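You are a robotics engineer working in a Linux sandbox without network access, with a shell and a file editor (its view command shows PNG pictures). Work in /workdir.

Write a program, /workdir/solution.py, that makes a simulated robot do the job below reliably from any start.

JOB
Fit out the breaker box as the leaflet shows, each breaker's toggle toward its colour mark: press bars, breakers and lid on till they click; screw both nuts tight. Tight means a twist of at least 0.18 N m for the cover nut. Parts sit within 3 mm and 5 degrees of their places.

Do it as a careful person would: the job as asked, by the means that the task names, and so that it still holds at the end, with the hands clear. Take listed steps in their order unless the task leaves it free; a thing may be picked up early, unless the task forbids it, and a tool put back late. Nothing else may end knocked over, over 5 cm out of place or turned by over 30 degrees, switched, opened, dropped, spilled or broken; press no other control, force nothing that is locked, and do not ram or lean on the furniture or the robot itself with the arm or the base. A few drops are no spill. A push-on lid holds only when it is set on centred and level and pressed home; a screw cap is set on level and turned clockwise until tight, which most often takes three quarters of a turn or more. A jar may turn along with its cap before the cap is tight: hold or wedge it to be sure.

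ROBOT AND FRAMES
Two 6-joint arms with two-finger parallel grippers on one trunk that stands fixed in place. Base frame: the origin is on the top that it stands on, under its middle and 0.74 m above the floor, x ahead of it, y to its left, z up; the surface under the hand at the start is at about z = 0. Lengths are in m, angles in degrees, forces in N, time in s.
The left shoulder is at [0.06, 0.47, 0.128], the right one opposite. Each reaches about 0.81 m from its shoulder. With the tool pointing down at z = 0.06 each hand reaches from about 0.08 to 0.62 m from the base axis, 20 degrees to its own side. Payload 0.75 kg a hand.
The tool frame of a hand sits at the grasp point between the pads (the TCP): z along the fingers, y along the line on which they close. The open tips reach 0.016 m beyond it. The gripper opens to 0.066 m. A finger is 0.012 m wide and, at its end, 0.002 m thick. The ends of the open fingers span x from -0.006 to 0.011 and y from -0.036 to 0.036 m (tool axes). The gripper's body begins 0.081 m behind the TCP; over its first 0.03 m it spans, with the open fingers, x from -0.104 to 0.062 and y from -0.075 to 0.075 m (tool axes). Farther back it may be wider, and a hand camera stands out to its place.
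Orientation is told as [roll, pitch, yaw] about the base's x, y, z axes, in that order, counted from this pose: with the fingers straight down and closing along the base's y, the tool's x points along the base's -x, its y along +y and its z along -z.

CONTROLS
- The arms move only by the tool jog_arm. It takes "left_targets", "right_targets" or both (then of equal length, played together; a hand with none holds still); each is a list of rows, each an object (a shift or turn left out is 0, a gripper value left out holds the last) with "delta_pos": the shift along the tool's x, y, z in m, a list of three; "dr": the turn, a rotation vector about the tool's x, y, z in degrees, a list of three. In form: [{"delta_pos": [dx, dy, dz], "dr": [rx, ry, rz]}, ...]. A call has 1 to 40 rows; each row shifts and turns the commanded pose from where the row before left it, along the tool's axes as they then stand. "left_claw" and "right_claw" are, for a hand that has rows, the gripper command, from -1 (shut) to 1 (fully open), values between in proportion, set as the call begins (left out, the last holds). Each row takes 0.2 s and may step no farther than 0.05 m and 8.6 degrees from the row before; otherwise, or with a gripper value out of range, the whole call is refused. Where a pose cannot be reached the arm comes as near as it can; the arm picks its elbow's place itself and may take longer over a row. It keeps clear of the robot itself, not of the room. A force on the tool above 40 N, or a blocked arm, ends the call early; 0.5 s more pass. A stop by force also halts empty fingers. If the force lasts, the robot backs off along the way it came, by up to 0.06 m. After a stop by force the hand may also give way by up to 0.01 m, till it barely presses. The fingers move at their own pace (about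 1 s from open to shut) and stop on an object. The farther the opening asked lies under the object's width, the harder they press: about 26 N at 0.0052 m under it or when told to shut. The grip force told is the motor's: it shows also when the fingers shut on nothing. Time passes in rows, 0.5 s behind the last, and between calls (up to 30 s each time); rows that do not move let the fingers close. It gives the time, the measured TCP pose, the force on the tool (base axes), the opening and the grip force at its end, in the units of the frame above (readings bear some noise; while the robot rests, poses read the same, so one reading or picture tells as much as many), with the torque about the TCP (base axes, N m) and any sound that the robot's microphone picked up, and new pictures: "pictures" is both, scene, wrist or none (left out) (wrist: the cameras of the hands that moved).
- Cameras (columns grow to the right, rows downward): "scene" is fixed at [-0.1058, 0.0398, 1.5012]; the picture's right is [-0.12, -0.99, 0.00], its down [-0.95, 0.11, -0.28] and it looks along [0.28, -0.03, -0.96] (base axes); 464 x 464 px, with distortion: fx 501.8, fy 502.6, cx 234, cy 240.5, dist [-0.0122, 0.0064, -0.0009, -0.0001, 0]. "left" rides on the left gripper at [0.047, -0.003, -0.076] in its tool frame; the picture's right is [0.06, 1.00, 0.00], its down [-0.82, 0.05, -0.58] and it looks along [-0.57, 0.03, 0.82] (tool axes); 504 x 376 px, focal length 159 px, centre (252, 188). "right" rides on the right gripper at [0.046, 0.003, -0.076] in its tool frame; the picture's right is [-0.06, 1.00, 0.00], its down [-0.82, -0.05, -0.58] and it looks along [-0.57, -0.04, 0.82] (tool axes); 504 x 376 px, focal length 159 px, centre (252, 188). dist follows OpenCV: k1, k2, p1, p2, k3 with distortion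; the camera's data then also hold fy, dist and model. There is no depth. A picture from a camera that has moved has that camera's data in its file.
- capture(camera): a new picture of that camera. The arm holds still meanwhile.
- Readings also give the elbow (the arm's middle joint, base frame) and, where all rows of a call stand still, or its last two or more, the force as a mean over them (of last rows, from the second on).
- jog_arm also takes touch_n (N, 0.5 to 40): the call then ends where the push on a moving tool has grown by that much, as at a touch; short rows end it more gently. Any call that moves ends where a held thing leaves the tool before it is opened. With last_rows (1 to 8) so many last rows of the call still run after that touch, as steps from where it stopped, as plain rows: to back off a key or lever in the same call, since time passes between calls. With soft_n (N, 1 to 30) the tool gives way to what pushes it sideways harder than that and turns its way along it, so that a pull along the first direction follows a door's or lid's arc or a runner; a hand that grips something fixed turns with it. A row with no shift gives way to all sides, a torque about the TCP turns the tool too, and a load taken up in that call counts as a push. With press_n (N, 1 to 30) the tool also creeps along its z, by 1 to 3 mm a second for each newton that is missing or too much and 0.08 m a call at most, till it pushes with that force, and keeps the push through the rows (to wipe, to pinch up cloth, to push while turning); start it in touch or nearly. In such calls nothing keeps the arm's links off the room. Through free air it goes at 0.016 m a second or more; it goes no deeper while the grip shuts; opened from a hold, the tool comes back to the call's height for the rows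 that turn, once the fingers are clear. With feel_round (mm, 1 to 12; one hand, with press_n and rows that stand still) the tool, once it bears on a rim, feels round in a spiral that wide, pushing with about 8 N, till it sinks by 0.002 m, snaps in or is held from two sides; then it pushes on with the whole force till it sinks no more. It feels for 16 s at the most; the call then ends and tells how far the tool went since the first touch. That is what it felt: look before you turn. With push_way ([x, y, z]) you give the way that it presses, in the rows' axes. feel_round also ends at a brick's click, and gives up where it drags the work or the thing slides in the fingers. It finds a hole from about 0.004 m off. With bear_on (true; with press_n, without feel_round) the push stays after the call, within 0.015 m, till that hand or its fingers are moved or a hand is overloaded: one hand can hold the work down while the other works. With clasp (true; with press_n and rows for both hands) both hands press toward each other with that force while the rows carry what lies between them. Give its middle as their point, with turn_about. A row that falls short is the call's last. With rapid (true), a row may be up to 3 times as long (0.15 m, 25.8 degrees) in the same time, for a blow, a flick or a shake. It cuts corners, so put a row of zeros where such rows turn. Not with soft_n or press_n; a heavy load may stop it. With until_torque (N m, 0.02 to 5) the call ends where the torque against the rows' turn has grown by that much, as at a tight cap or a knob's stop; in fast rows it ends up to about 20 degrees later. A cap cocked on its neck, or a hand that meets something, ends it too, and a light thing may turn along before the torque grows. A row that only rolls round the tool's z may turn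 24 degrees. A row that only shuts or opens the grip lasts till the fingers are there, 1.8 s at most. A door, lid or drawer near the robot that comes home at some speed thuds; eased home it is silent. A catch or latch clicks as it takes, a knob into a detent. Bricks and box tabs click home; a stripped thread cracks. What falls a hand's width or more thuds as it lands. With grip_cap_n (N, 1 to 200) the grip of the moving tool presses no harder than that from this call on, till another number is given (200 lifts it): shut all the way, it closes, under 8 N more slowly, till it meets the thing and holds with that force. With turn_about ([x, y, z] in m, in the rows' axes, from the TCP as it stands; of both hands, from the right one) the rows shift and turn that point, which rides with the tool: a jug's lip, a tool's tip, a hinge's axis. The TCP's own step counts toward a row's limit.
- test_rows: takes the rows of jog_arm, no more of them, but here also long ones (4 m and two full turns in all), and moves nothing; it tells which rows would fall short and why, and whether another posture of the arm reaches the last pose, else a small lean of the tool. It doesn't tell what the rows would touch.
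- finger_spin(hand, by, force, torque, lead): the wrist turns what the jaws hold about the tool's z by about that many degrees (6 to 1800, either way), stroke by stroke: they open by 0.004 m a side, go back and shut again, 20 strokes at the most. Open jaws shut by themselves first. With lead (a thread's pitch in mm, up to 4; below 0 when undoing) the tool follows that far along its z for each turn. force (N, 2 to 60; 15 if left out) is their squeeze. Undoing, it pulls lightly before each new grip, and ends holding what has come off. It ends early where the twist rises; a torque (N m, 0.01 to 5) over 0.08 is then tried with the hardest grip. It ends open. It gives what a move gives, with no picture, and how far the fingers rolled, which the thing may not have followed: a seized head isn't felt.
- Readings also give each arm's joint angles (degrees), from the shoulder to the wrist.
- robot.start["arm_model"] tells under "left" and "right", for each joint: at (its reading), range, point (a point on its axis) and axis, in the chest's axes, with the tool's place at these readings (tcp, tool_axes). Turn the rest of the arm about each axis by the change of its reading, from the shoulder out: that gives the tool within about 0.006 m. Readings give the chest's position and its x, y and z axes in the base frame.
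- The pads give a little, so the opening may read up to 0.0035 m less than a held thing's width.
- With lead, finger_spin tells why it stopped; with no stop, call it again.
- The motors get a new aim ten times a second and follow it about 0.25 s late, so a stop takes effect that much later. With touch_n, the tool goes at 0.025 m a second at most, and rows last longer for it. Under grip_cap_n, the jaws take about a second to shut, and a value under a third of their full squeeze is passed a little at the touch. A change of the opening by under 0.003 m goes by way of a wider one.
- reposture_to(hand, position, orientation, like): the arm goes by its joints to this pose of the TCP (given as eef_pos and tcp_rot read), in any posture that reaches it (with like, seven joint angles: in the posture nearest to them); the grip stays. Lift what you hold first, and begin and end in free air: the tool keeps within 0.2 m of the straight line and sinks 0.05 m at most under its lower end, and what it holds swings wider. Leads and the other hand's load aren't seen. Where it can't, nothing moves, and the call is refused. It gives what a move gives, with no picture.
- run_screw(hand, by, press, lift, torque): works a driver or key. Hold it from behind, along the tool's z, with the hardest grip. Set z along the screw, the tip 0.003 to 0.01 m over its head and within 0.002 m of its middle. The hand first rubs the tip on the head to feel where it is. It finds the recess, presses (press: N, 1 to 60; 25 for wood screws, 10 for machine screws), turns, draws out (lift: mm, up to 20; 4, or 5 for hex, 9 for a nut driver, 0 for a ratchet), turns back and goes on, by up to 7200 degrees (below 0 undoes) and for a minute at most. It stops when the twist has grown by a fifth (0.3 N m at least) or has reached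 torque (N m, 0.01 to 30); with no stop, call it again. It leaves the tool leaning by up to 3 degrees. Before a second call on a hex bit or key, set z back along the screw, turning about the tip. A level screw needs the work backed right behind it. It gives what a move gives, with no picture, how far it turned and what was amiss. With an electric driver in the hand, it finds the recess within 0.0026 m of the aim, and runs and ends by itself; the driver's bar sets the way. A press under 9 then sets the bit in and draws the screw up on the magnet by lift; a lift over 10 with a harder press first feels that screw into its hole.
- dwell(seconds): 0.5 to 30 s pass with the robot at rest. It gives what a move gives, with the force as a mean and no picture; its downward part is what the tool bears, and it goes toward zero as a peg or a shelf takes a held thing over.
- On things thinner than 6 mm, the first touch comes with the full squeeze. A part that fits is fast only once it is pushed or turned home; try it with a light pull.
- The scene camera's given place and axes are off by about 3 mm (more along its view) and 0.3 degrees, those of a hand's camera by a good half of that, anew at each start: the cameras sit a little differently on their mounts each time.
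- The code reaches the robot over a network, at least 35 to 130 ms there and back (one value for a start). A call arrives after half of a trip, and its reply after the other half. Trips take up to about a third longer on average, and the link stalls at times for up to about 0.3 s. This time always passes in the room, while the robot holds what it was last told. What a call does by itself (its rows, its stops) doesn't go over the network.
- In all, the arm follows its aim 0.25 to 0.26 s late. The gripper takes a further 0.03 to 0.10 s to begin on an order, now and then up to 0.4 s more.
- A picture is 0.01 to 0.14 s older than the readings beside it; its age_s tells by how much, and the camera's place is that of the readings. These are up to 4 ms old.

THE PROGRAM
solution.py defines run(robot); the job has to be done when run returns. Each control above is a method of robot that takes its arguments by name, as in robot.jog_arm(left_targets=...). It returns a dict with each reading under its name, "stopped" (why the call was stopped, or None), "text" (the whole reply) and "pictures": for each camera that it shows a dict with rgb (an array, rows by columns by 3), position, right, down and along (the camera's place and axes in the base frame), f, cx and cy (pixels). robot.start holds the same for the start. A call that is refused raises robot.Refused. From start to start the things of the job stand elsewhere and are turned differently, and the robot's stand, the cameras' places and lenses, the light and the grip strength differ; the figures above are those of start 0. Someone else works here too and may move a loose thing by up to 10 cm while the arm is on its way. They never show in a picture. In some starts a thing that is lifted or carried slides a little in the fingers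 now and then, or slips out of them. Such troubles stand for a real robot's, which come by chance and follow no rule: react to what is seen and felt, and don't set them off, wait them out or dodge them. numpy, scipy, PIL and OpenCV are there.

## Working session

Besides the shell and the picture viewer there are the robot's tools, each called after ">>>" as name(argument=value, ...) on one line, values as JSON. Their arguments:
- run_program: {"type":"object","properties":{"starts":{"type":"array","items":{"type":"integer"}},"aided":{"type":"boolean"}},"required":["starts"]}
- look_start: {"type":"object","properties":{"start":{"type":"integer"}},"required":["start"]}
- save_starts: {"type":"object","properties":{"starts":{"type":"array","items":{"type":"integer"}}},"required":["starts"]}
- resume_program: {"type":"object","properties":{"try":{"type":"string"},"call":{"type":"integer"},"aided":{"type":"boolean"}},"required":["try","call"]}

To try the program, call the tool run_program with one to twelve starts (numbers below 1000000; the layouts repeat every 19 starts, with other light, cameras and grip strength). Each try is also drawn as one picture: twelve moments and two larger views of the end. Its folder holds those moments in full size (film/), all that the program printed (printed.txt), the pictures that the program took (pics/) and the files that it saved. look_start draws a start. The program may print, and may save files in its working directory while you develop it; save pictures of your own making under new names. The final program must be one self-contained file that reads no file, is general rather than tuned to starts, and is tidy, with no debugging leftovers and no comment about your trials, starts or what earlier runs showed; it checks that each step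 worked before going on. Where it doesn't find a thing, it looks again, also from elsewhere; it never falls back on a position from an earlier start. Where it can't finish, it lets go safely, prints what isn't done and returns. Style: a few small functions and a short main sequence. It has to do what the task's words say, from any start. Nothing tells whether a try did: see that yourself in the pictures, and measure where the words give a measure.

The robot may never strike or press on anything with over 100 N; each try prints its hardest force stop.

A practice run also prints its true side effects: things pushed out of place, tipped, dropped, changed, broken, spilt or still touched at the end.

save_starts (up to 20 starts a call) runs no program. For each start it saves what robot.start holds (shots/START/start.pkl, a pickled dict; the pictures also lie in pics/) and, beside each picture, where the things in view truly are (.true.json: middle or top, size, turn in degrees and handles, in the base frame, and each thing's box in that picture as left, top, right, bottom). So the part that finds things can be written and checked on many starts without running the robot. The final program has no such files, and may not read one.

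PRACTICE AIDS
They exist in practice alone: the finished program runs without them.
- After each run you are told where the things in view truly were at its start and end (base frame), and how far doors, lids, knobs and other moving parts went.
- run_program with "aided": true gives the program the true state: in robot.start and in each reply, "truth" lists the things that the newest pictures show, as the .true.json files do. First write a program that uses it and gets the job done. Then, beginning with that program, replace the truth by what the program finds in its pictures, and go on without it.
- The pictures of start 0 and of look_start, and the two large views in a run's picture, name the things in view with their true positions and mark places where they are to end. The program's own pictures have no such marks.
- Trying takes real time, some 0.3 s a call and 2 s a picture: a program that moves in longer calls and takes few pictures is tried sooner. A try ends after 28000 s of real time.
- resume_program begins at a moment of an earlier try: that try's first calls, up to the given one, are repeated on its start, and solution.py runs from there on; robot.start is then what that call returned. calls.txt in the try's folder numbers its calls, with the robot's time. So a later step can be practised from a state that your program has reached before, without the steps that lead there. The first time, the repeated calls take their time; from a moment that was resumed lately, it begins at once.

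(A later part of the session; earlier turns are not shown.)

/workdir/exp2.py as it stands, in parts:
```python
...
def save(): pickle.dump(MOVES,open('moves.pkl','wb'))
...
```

View /workdir/v/a.png

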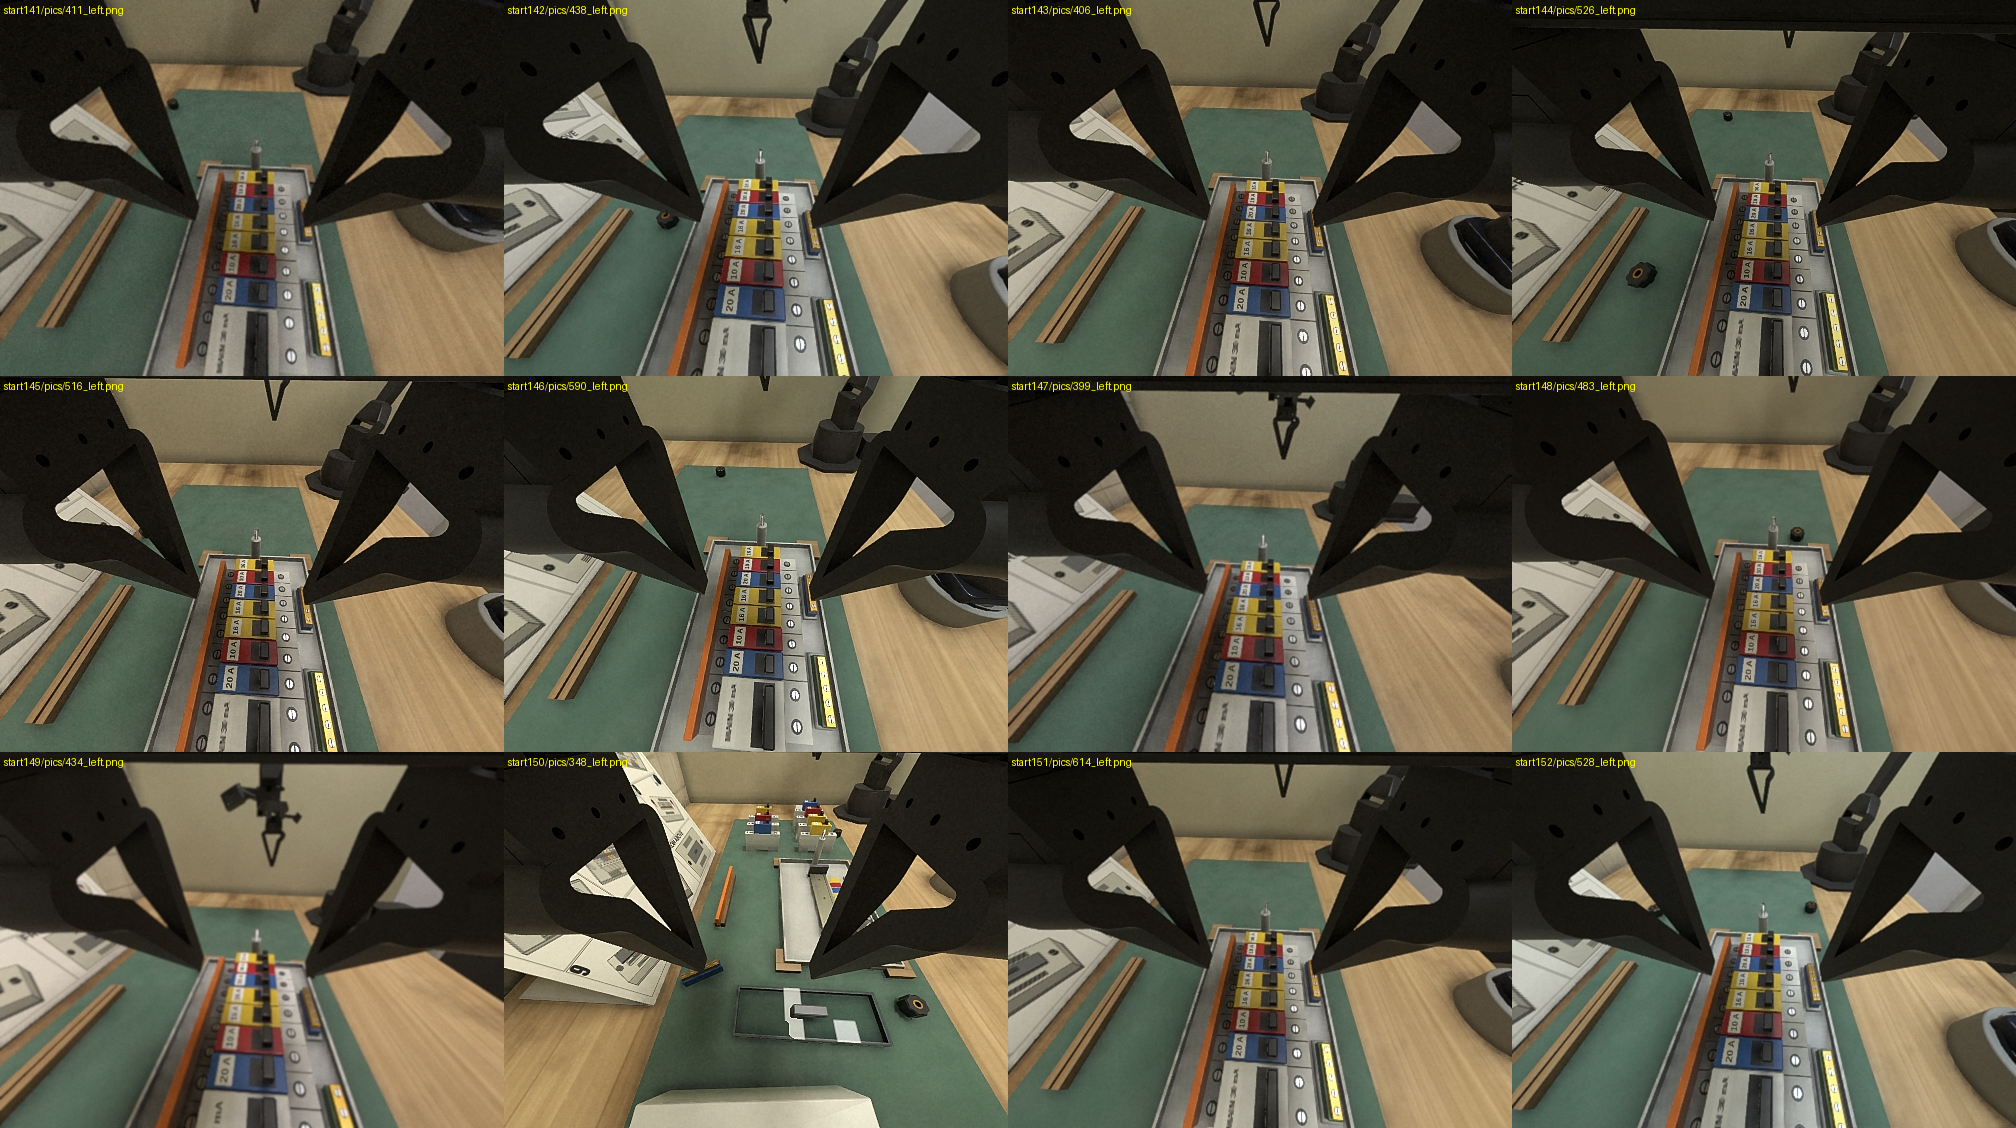

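```bash
cd /workdir && cat > chk4.py <<'E'
import sys,glob,os
from PIL import Image,ImageDraw
def sheet(fs,out,n=4):
    W=Image.new('RGB',(504*n,376*((len(fs)+n-1)//n)))
    for i,f in enumerate(fs):
        im=Image.open(f).convert('RGB');im=im.resize((376,376)) if 'scene' in f else im.rotate(180);ImageDraw.Draw(im).text((4,4),f[9:],fill='yellow');W.paste(im,(504*(i%n),376*(i//n)))
    W.save(out)
if __name__=='__main__':
    sheet([glob.glob(f'runs/034_start{a.split(":")[0]}/pics/{int(a.split(":")[1]):03d}_*.png')[0] for a in sys.argv[1:]],'v/a.png')
E
for n in 142 144 145 146 150 151; do echo $n $(ls runs/034_start$n/pics | grep scene.png | sort -n | tr '\n' ' '); done; ls runs/034_start150/pics | grep png | sort -n | sed -n 1,140p | tr '\n' ' '
```

```text
142 000_scene.png 003_scene.png
144 000_scene.png 004_scene.png
145 000_scene.png 004_scene.png
146 000_scene.png 004_scene.png
150 000_scene.png 004_scene.png
151 000_scene.png 004_scene.png
000_left.png 000_right.png 000_scene.png 004_scene.png 007_left.png 009_left.png 012_left.png 014_left.png 018_right.png 021_right.png 024_right.png 026_right.png 029_right.png 031_right.png 033_right.png 036_right.png 038_right.png 040_right.png 043_right.png 045_right.png 047_right.png 050_right.png 052_right.png 054_right.png 058_left.png 061_left.png 063_left.png 065_left.png 068_left.png 070_left.png 072_left.png 075_left.png 077_left.png 079_left.png 082_left.png 084_left.png 088_right.png 092_right.png 098_right.png 110_right.png 114_right.png 117_right.png 119_right.png 121_right.png 123_right.png 125_right.png 128_right.png 131_right.png 133_right.png 135_right.png 137_right.png 140_right.png 142_right.png 144_right.png 146_right.png 149_right.png 151_right.png 153_right.png 155_right.png 157_right.png 159_right.png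 161_right.png 164_right.png 166_right.png 168_right.png 170_right.png 172_right.png 176_left.png 178_left.png 180_left.png 182_left.png 184_left.png 186_left.png 188_left.png 190_left.png 193_left.png 195_left.png 197_left.png 199_left.png 203_right.png 205_right.png 207_right.png 209_right.png 212_right.png 214_right.png 217_left.png 219_left.png 222_left.png 224_left.png 226_left.png 228_left.png 230_left.png 232_left.png 234_left.png 236_left.png 238_left.png 241_left.png 243_left.png 245_left.png 248_right.png 250_right.png 252_right.png 254_right.png 257_right.png 259_right.png 261_right.png 263_right.png 265_right.png 267_right.png 269_right.png 271_right.png 274_right.png 276_right.png 279_left.png 281_left.png 284_right.png 286_right.png 289_right.png 291_right.png 296_right.png 298_right.png 300_right.png 302_right.png 304_right.png 306_right.png 309_left.png 311_left.png 314_left.png 316_left.png 318_left.png 320_left.png 322_left.png 324_left.png 326_left.png 329_left.png 331_left.png 333_left.png 335_left.png 337_left.png 339_left.png 
```

```bash
cd /workdir && python3 chk4.py 150:942 150:88 150:92 150:98 150:110 150:114 150:117 150:119 150:121 150:123 150:125 150:128; sed -n 84,120p runs/034_start150/calls.txt | tr '\n' ';'
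```

```text
84 170.9 s jog_arm;85 172.6 s jog_arm;86 173.4 s jog_arm;87 176.0 s jog_arm;88 177.6 s jog_arm;89 189.1 s jog_arm;90 189.2 s capture;91 190.4 s jog_arm;92 192.2 s jog_arm;93 198.8 s jog_arm;94 198.8 s capture;95 200.8 s jog_arm;96 200.9 s capture;97 203.3 s jog_arm;98 203.3 s capture;99 205.3 s jog_arm;100 205.4 s capture;101 207.8 s jog_arm;102 207.8 s capture;103 209.8 s jog_arm;104 209.9 s capture;105 212.2 s jog_arm;106 212.3 s capture;107 224.1 s jog_arm;108 224.2 s capture;109 226.7 s jog_arm;110 226.8 s capture;111 230.6 s jog_arm;112 230.7 s capture;113 233.2 s jog_arm;114 233.3 s capture;115 238.5 s jog_arm;116 238.6 s capture;117 241.2 s jog_arm;118 241.2 s capture;119 243.9 s jog_arm;120 243.9 s capture;
```

View /workdir/v/a.png

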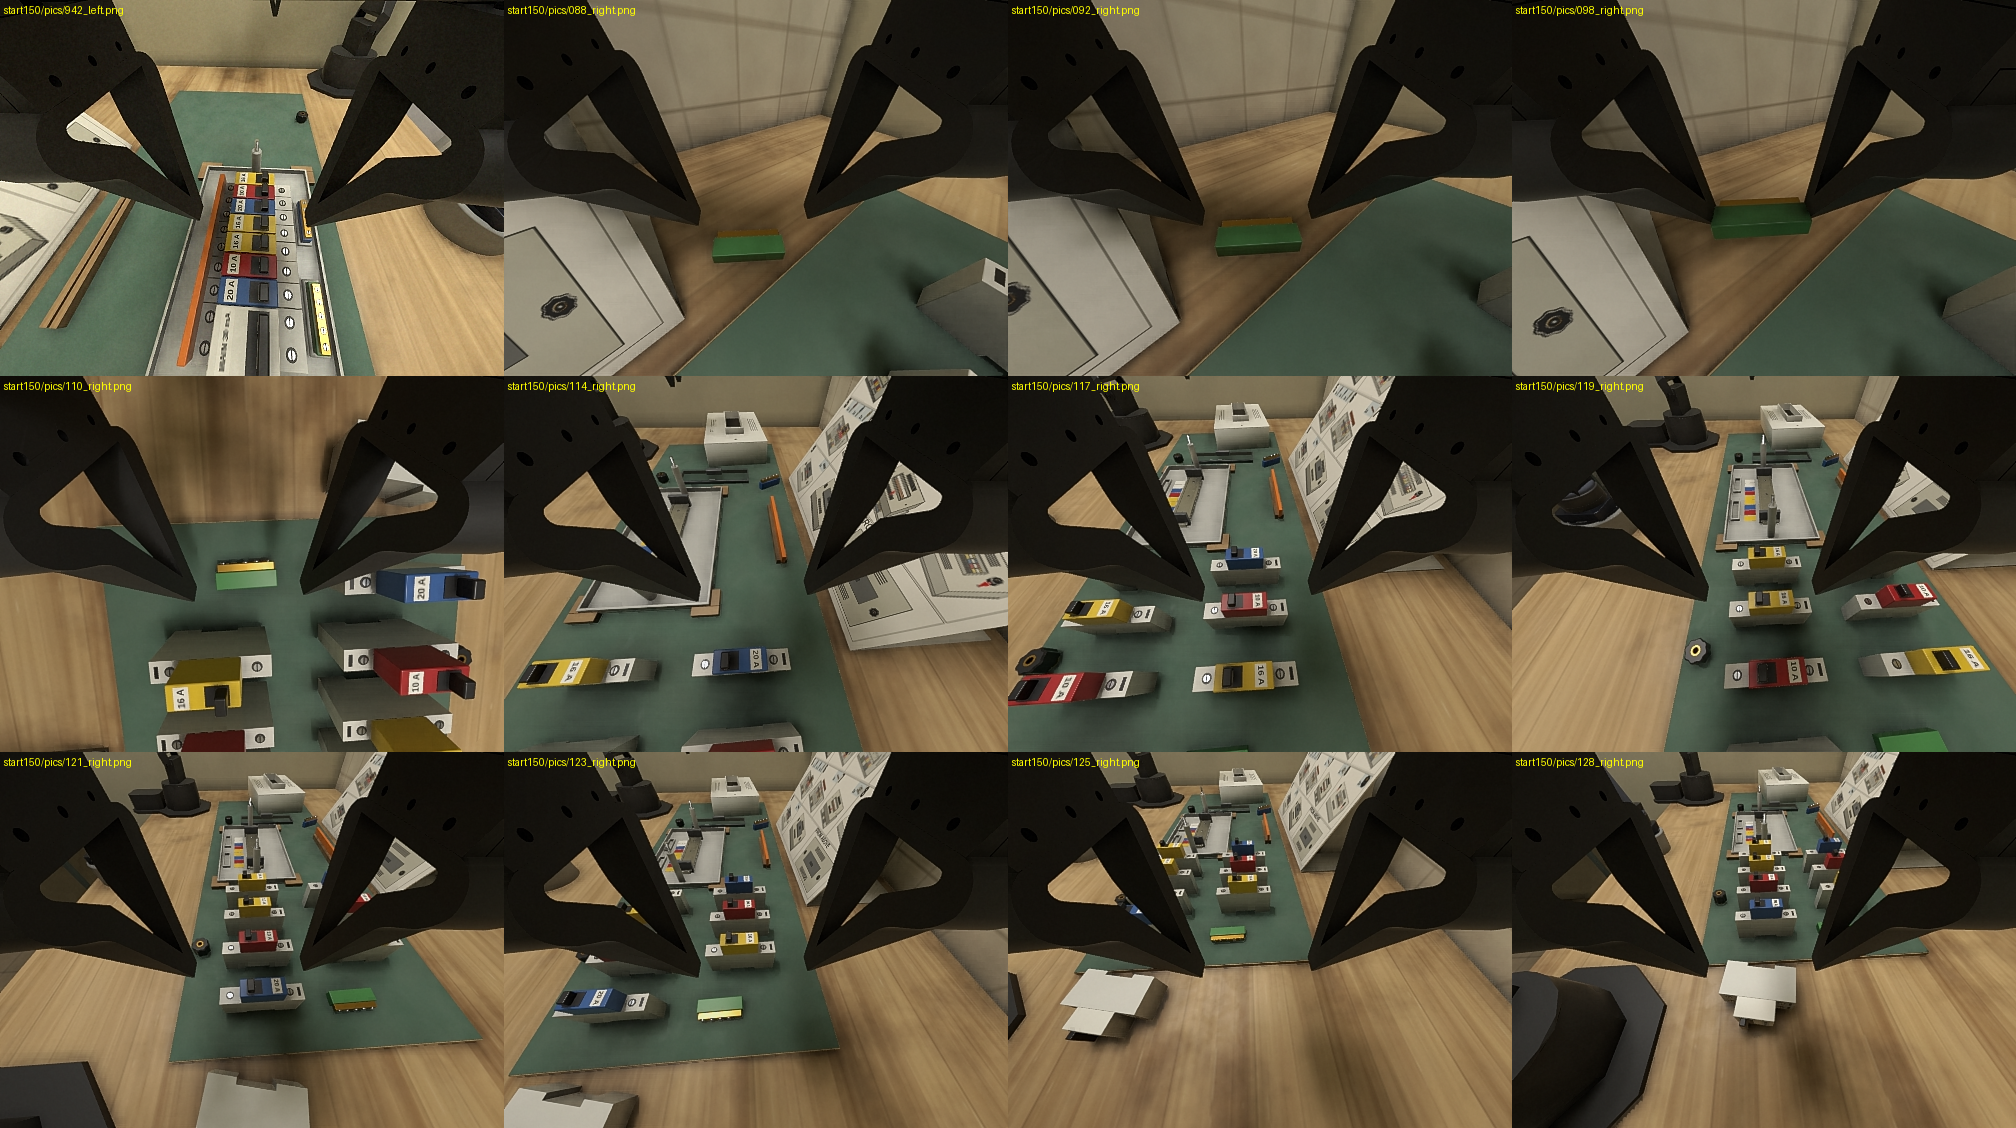

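```bash
cd /workdir && cat src/g_bench.py; sed -n 1,200p src/d_shapes.py
```

```text
# ---------------------------------------------------------------- what is known of the table, and looking about

HEADROOM = Shape(block(900, 900, (0, 82), WOOD))  # as high as any loose part, wherever it may have been put
SUPPORTS = (TABLE_TOP, BOARD, HOLDER)
COARSE_TO_FINE = ((28, 3.0), (12, 2.0), (5, 1.0), (2, 1.0))
FINE = COARSE_TO_FINE[2:]


def parking_pose(arm):
    return shift(0.29, 0.44 * arm.side, 0.17) @ DOWN


def best_fit(view, shape, guesses, prior, others=()):
    return max((Fit(view, [(shape, HERE)], T, prior, others) for T in guesses), key=lambda fit: fit.score)


def resting(shape, T):
    """T shifted so that the body lies on the origin."""
    corners = place(T, shape.edges.reshape(-1, 3))
    x, y, _ = (corners.min(0) + corners.max(0)) / 2
    return shift(-x, -y, -min(corners[:, 2].min(), 0)) @ T


def period(kind, rest):
    """The yaw after which a part that lies as rest says looks the same again."""
    return kind.turns[1] if rest is HERE and len(kind.turns) > 1 else 360


def either_way(kind, T):
    """The poses that are easily mistaken for each other."""
    if kind is NUT or (kind in BARS and abs(T[2, 2]) < 0.5):
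        return [T, T @ shift(z=kind.shape.high[2]) @ turn(x=180)]
    if kind in BARS:
        return [T @ shift(y=k * SCREW_PITCH * MM) for k in (0, -1, 1)]
    return [T, T @ turn(z=180)] if len(kind.turns) == 1 else [T]


def identify(views, masks, kind, guess, others):
    """Check a guess in the pictures that show it best; gives a merit and the pose."""
    points = place(guess, kind.points[::3])[None]
    ranks = np.argsort([-clearness(view, points, mask).mean() for view, mask in zip(views, masks)])
    views, prior = [views[k] for k in ranks[:4]], spread((4, 4, 3), 5)
    fits = [best_fit(view, kind.shape, either_way(kind, guess), prior, others) for view in views[:2]]
    best = max(fits, key=lambda fit: fit.score)
    if best.score < 0.15:
        return 0.0, guess
    if apart(guess, best.pose)[0] > 5 * MM or apart(guess, best.pose)[1] > 5:
        fits = [max(fit, best_fit(view, kind.shape, [best.pose], prior, others), key=lambda fit: fit.score)
                for view, fit in zip(views, fits)]
        best = max(fits, key=lambda fit: fit.score)
    fits += [best_fit(view, kind.shape, [best.pose], spread(2, 2), others) for view in views[2:]]
    scores = np.array([fit.score for fit in fits])
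    hues = {alike: np.average([hue_error(view, alike.shape, fit.pose, others) for view, fit in zip(views, fits)],
                              weights=scores)
            for alike in next((group for group in LOOK_ALIKES if kind in group), [kind])}
    return (np.sort(scores)[1:].mean() - hues[kind]) * (hues[kind] == min(hues.values())), best.pose


class Bench:
    def __init__(self, robot):
        self.robot, self.sounds, self.things, self.fixed = robot, [], [], []
        self.arms = [Arm(robot, name, self.sounds) for name in ("left", "right")]
        self.box, self.busy, self.surveys, self.miscount = None, None, 0, 0
        self.spilt = False  # whether a part may have fallen into the box or onto it
        self.phantoms = []  # things that were seen from afar but could not be taken
        self.setbacks = []  # tool poses at which the present step has gone wrong

    def bodies(self, without=None):
        for arm in self.arms:
            if arm.load:
                arm.load.pose = arm.tool() @ arm.hold
        return self.fixed + [(thing.kind.shape, thing.pose) for thing in self.things if thing is not without]

    def obstacles(self, without=None):
        return self.bodies(without) + [(TABLE_TOP, HERE)]

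    def loose(self, kind):
        return [thing for thing in self.things if thing.kind is kind and not thing.step]

    def missing(self, kind):
        return sum(step.kind is kind for step in STEPS) - sum(thing.kind is kind for thing in self.things)

    def at_box(self, T, margin):
        return bool((np.abs((inv(self.box) @ T)[:2, 3]) < BOX.high[:2] + margin).all())

    def propped(self, kind, T):
        """T, raised as far as a part there would be sunk in what it lies on."""
        return raised(T, -clearance(place(T, kind.points), [body for body in self.obstacles() if body[0] in SUPPORTS], 0.0))

    def reluctance(self, T):
        """The cost of trying again in the way that has just failed."""
        return sum(5 * np.exp(-(apart(T, P)[1] / 25) ** 2) for P in self.setbacks if np.linalg.norm((T - P)[:2, 3]) < 0.025)

    def clicks(self, since):
        """The sounds of latches since then: a snap as one takes, a pop as one lets go."""
        return re.findall("snap|pop", " ".join(self.sounds[since:]))

    def open_latches(self):
        """How many of the parts that have been put in are not held by their latches."""
        fitted = sum(bool(thing.step and thing.kind.button) for thing in self.things)
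        return fitted - self.clicks(0).count("snap") + self.clicks(0).count("pop") - self.miscount

    # -- getting about

    def with_elbow_room(self, arm, T):
        """T, shifted away from the shoulder as far as it takes to keep the elbow off the wall."""
        for _ in range(25):
            if clearance(elbow_points(arm, T), self.fixed) > 5 * MM:
                break
            T = shift(*4 * MM * unit((T[:3, 3] - HAND * T[:3, 2] - arm.shoulder) * [1, 1, 0])) @ T
        return T

    def route(self, arm, T):
        """Up, across at the least height that leaves room, and down to T."""
        points = hand_points(arm.gap, FULL_GAP)
        if arm.load:
            points = np.r_[points, place(arm.hold, arm.load.kind.points)]
        here, obstacles, most = arm.tool(), self.bodies(arm.load) + [(HEADROOM, HERE)], -np.inf
        for height in np.arange(0.12, 0.27, 0.012):
            ends = [raised(P, max(0.0, height - P[2, 3])) for P in (here, T)]
            way = [self.with_elbow_room(arm, P) for P in arm.crossing(*ends)]
            room = min(clearance(place(arm.within_reach(P), points), obstacles) for P in way)
            if room > most + MM:
                most, across = room, way
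            if most > 0.018:
                break
        poses = line(here, across[0], 0.025, 7) + across + line(across[-1], T, 0.025, 7)
        return [arm.within_reach(P) for P in poses[:-1]] + [T]

    def go(self, arm, T, gap=None):
        """Take one arm to T, once the other one is out of the way."""
        if self.busy is not arm:
            self.park()
        self.busy = arm
        arm.follow(self.route(arm, T), gap=gap)

    def park(self):
        if self.busy:
            self.go(self.busy, parking_pose(self.busy))
        self.busy = None

    # -- finding the box and the parts

    def find_box(self):
        for reach in (0.0, 0.05):
            for arm in self.arms:
                arm.move(shift(reach, 0, 0.03) @ parking_pose(arm), gap=FULL_GAP)
            view = View(self.robot.capture(camera="scene")["pictures"]["scene"])
            likely = likely_poses([view], [view.hidden], BOX, shift(z=BOARD_TOP), 360, 3)
            guesses = [T @ turn(z=yaw) for T in likely for yaw in (0, 180)]
            box = best_fit(view, BOX, guesses, spread((6, 6, 0.1), (0.01, 0.01, 2)))
            if box.score > 0.25:
                break
        else:
            raise Mishap("the box is not to be seen")
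        self.box, floor = box.pose, raised(box.pose, -BOARD_TOP)
        guesses = [floor @ shift(0.263, y) for y in np.arange(-0.14, 0.15, 0.02)]
        leaflet = best_fit(view, LEAFLET, guesses, spread((8, 12, 0.1), (0.01, 0.01, 2)))
        self.fixed = [(BOX, self.box), (BOARD, self.box), (BRACKETS, self.box), (HOLDER, self.box @ shift(0.195)),
                      (LEAFLET, leaflet.pose), (WALLS, shift(*floor[:2, 3])), (STAND, HERE),
                      *((ARM_BASE, shift(*arm.shoulder[:2])) for arm in self.arms)]

    def sight_box(self, arm, view):
        """Correct the arm's errors by where its picture shows the box and what is fitted in it."""
        marks = [(BOX, self.box)] + [(thing.kind.shape, thing.pose) for thing in self.things if thing.step]
        others = [body for body in self.bodies() if not any(body[1] is T and body[0] is shape for shape, T in marks)]
        origin = shift(*arm.tool()[:3, 3])
        rates, marks = arm.sight_rates(origin), [(shape, inv(origin) @ T) for shape, T in marks]
        best, enough = None, 0.3
        for slid in (0.4, 8.0):  # that the box has slid far is believed only if it fits clearly better
            doubt = arm.doubt + np.diag(slid * SLIDING) ** 2
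            prior = rates @ doubt @ rates.T
            vague = np.trace(prior[:3, :3]) > (5 * MM) ** 2 or np.trace(prior[3:, 3:]) > np.radians(1.2) ** 2
            fit = Fit(view, marks, origin, prior, others, COARSE_TO_FINE if vague else FINE)
            best = (fit, doubt) if fit.score > enough else best
            enough = max(0.4, fit.score + 0.04)
        if best:
            fit, arm.doubt = best
            arm.learn(rates, step_between(origin, fit.pose), fit.cov)
            arm.aim(view)
        return bool(best)

    def calibrate(self, arm):
        """Look at the box from several sides, and so learn the arm's errors."""
        seen = 0
        for yaw, pitch, roll in ((0, 0, 10), (90, 20, 0), (-80, -25, 0), (0, 25, 20), (45, 0, 0), (-40, 10, 10), (0, 0, 0)):
            T = turn(z=-yaw * arm.side) @ turn(x=-roll * arm.side) @ turn(y=-pitch) @ DOWN @ shift(-0.025, 0, -0.11)
            self.go(arm, arm.within_reach(raised(self.box, 0.01) @ T))
            seen += self.sight_box(arm, arm.look())
            if seen == 4:
                return
        raise Mishap(f"the {arm.name} hand's camera does not find the box")

    def survey(self, near):
        """Pictures of the whole table, or of the part near a point; each survey looks from other places."""
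        views, (farther, inward) = [], np.array([(0, 0), (0.04, 0.055), (0.08, 0.025)][self.surveys % 3])
        self.surveys += 1
        for arm in sorted(self.arms, key=lambda arm: arm is not self.busy):
            for row, y in enumerate(self.box[1, 3] + arm.side * (np.arange(0.015, 0.57, 0.11) - inward)):
                for x in (0.24 + farther, 0.47 - farther / 2)[::(-1) ** row]:
                    if near is None or (np.hypot(x - near[0], y - near[1]) < 0.24
                                        and arm.side * (near[1] - self.box[1, 3]) > -0.1):
                        self.go(arm, arm.within_reach(shift(x, y, 0.15) @ turn(z=-90 * arm.side) @ DOWN), FULL_GAP)
                        views.append(arm.look())
        return views

    def strike_off(self, thing):
        self.things.remove(thing)
        self.phantoms.append(thing)

    def suspicion(self, kind, T):
        """What speaks against a part at T: the wall of the box would run through it, or it was sought there in vain."""
        points = place(inv(self.box) @ T, kind.points)
        beyond = (np.abs(points[points[:, 2] < 9 * MM, :2]) - BOX.high[:2]).max(1)
        in_vain = sum(thing.kind is kind and apart(thing.pose, T)[0] < 0.012 for thing in self.phantoms)
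        return 0.25 * ((beyond < -4 * MM).any() and (beyond > 4 * MM).any()) + 0.1 * in_vain

    def accept(self, views, kind, guesses):
        """Add the best of the guesses that the pictures bear out, as many as are missing."""
        others, masks = self.bodies(), self.masks(views)
        found = [identify(views, masks, kind, T, others) for T in guesses]
        for merit, T in sorted(((merit - self.suspicion(kind, T), T) for merit, T in found), key=lambda find: -find[0]):
            taken = any(thing.overlaps(kind, T) for thing in self.things if not (thing.step and thing.kind is COVER))
            if merit > (0.12 if kind in BARS else 0.27) and self.missing(kind) and not taken:
                self.things.append(Thing(kind, self.propped(kind, T)))

    def masks(self, views):
        beneath = SUPPORTS + (BOX, COVER.shape) * self.spilt
        return [silhouettes(view, [body for body in self.bodies() if body[0] not in beneath]) for view in views]

    def search(self, views):
        """Add what is missing and can be made out; gives the most likely places of what still is not."""
        covered = any(thing.step and thing.kind is COVER for thing in self.things)
        hunches, levels = [], [0.7 * BOARD_TOP] + [0.08 if covered else 0.02] * self.spilt
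        for kind, rest in [(kind, HERE) for kind in KINDS] + [(kind, kind.fallen) for kind in KINDS]:
            if self.missing(kind) and rest is not None:
                masks, lying, count = self.masks(views), resting(kind.shape, rest), self.missing(kind) + 7
                guesses = [T for level in levels
                           for T in likely_poses(views, masks, kind.afar, raised(lying, level), period(kind, rest), count)]
                self.accept(views, kind, guesses)
                hunches += [(kind, T) for T in guesses[:self.missing(kind) + 1]]
        return [T for kind, T in hunches if self.missing(kind)]

    def close_ups(self, T):
        """Pictures of a place from two sides, as far as there is room for that."""
        ways = [(arm, arm.within_reach(shift(*T[:2, 3], 0.135) @ turn(z=yaw) @ DOWN @ shift(0.04)))
                for arm in self.arms for yaw in range(0, 360, 45)]
        costs = [stance_cost(arm, P, hand_points(FULL_GAP), self.obstacles(), 0.0) + (arm is not self.busy)
                 for arm, P in ways]
        for k in np.argsort(costs)[:2]:
            if costs[k] < 4:
                self.go(*ways[k], FULL_GAP)
                yield ways[k][0].look()

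    def take_stock(self, near=None):
        """Find the loose parts anew, at first only those near a point; look on while any is missing."""
        views = []
        for _ in range(2 if near is None else 3):
            views += self.survey(near)
            for thing in list(self.things):
                if not thing.step and (near is None or np.linalg.norm(thing.pose[:2, 3] - near[:2]) < 0.1):
                    self.things.remove(thing)
                    self.accept(views, thing.kind, [thing.pose])
            for hunch in self.search(views)[:5]:
                views += self.close_ups(hunch)
            self.search(views)
            if not any(map(self.missing, KINDS)):
                return
            near = None
        self.phantoms.clear()
        self.search(views)

    def free_spots(self, thing, rest):
        """Poses, at a few roomy places on the board, in which the thing can be set down lying as rest says."""
        kind, others = thing.kind, [body for body in self.bodies(thing) if body[0] is not BOARD]
        grid = [self.box @ shift(x, y) for x in np.arange(-0.08, 0.19, 0.02) for y in np.arange(-0.4, 0.41, 0.02)]
        room = [clearance(place(T, np.outer([0.005, 0.02, 0.06], UP)), others, 0.06) - 0.04 * apart(T, self.box)[0]
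                for T in grid]
        places = []
        for (count, aside), k in itertools.product(((2, 0.08), (9, np.inf)), np.argsort(room)[::-1]):  # two between the arms
            if len(places) < count and abs(grid[k][1, 3]) < aside and all(apart(grid[k], T)[0] > 0.09 for T in places):
                places.append(grid[k])
        for T, yaw in itertools.product(places, range(0, period(kind, rest), 30)):
            spot = T @ turn(z=yaw) @ resting(kind.shape, rest)
            on_board = place(inv(self.box) @ spot, kind.points)[:, :2]
            if (on_board > BOARD.low[:2]).all() and (on_board < BOARD.high[:2]).all() \
                    and clearance(place(spot, kind.points), others) > 0.012:
                yield spot


# ---------------------------------------------------------------- the things, in mm (x ahead, y left, as fitted)

PITCH, RAIL_SEAT, COVER_SEAT, STUD_Y = 18.2, 7.4, 13.5, 125.0
MARKS = (BLUE, RED, YELLOW, YELLOW, BLUE, RED, YELLOW)  # from the main block on
SCREW_PITCH = 10.4  # along a terminal bar
BOARD_TOP = 9 * MM


def box_shape():
    inner = (130, 128, 125)
    solids = [block(84, 144, (0, 4), GREY), *fence(0, 0, 85, 145, 3, (0, 13.5), WHITE, inner),
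              block(17.7, 91, (4, 12), STEEL)]
    for slot, colour in enumerate((LABEL, LABEL) + MARKS):
        solids.append(block((-26, -50), around((4 - slot) * PITCH, 8), (4, 4.1), colour))
    for s in (-1, 1):
        solids += [rod(0, s * STUD_Y, 7, (4, 67.6), GREY), rod(0, s * STUD_Y, 2.5, (67.6, 86), GREY),
                   block(20, (s * 82.4, s * 90), (4, 29.2), DARK), *fence(-68, s * 50, 9, 31, 2.8, (4, 9), WHITE, inner),
                   block(around(-68, 6.2), around(s * 50, 28.2), (4, 4.1), DARK)]
    return Shape(*solids)


def breaker_shape(colour, poles=(0,)):
    wide = 8.75 + max(poles)
    solids = [block(45, wide, (4.7, 43.7), WHITE), block(22.4, wide, (43.7, 65.5), colour),
              block((17.9, 45), wide, (0, 4.7), WHITE), block((-17.9, -45), wide, (0, 4.7), WHITE),
              block((-16, -1), wide - 2, (65.5, 65.6), BLACK), block((-14.6, -8.3), wide - 3.35, (65.5, 73.3), BLACK)]
    if len(poles) == 1:
        solids.append(block((8.5, 17.8), 7.8, (65.5, 65.6), LABEL))
    for y in poles:
        solids.append(block(around(40, 1.45), around(y, 4.7), (43.7, 43.8), BLACK))
        for x in (-34, 30):
            solids += [rod(x, y, 4, (43.7, 43.8), DARK), rod(x, y, 3, (43.7, 43.9), GREY)]
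    return Shape(*solids)


def bar_shape(colour, sides):
    screws = [rod(0, k * SCREW_PITCH, 2.5, (22.5, 23.4), GREY) for k in range(-2, 3)]
    screws += [block(0.35, around(k * SCREW_PITCH, 2.5), (23.4, 23.5), BLACK) for k in range(-2, 3)]
    return Shape(block(5.8, 27.8, (0, 15.5), colour, sides), block(4.1, 26, (15.5, 22.5), BRASS, (140, 100, 35)), *screws)


def cover_shape():
    solids = [*fence(0, 0, 26.2, 86, 3.2, (54.6, 72.6), WHITE), *fence(0, 0, 85, 145, 3, (0, 54.6), WHITE)]
    for s in (-1, 1):
        solids += [block((s * 26.2, s * 85), 145, (54.6, 57.6), WHITE), block(26.2, (s * 86, s * 145), (54.6, 57.6), WHITE),
                   rod(0, s * STUD_Y, 3.3, (57.6, 57.7), DARK)]
        solids += [block(around(s * (51.1 + 6 * k), 1), 60, (57.6, 57.7), DARK) for k in range(4)]
    return Shape(*solids)


def lid_shape(rim, handle):
    frame = fence(0, 0, 29.3, 89, 2.9, (0, 7.2), rim)
    for wall in frame:
        wall.colours[2:] = BLACK
    return Shape(*frame, block(5.8, 19.8, (9, 22.6), handle, BLACK))


def comb_shape():
    return Shape(block(2.9, 81, (10.1, 25), ORANGE))


def nut_shape():
    brass = (200, 150, 55)
    return Shape(rod(0, 0, 12.3, (3.2, 19), (55, 55, 55)), rod(0, 0, 5.3, (19, 19.1), brass),
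                 rod(0, 0, 3.1, (19, 19.2), BLACK), rod(0, 0, 9, (0.1, 3.2), brass), rod(0, 0, 2.8, (0, 0.1), BLACK))


BOX = box_shape()
BOARD = Shape(block((-120, 240), 450, (-9, 0), MAT))
BRACKETS = Shape(*(block((i * x, i * 91.5), (j * y, j * 151.5), (0, 13), WOOD)
                   for i in (-1, 1) for j in (-1, 1) for x, y in ((85.5, 119.5), (59.5, 145.5))))
TABLE_TOP = Shape(block(900, 900, (-50, 0), WOOD))
SHADOW = Shape(block(900, 900, (-50, -10), (90, 70, 45)))  # the table as it looks right under the hand
HOLDER = Shape(block(8.8, 75.3, (0, 10.8), (125, 95, 65)))
LEAFLET = Shape(block((0, 300), 210, (-2, 0), LABEL, frame=turn(y=-60)),
                Solid([(0, 0), (280, 0), (150, 257)], -209, 209, GREY, frame=turn(x=90)))
WALLS = Shape(block((465, 600), 800, (0, 900), GREY),
              *(block((-500, 600), (s * 668, s * 800), (0, 900), GREY) for s in (-1, 1)))
STAND = Shape(rod(0, 0, 45, (0, 40), GREY), rod(0, 0, 22, (0, 600), DARK))
ARM_BASE = Shape(rod(0, 0, 108, (0, 15), BLACK), rod(0, 0, 95, (0, 165), BLACK))  # with the room that the arm keeps from it
```

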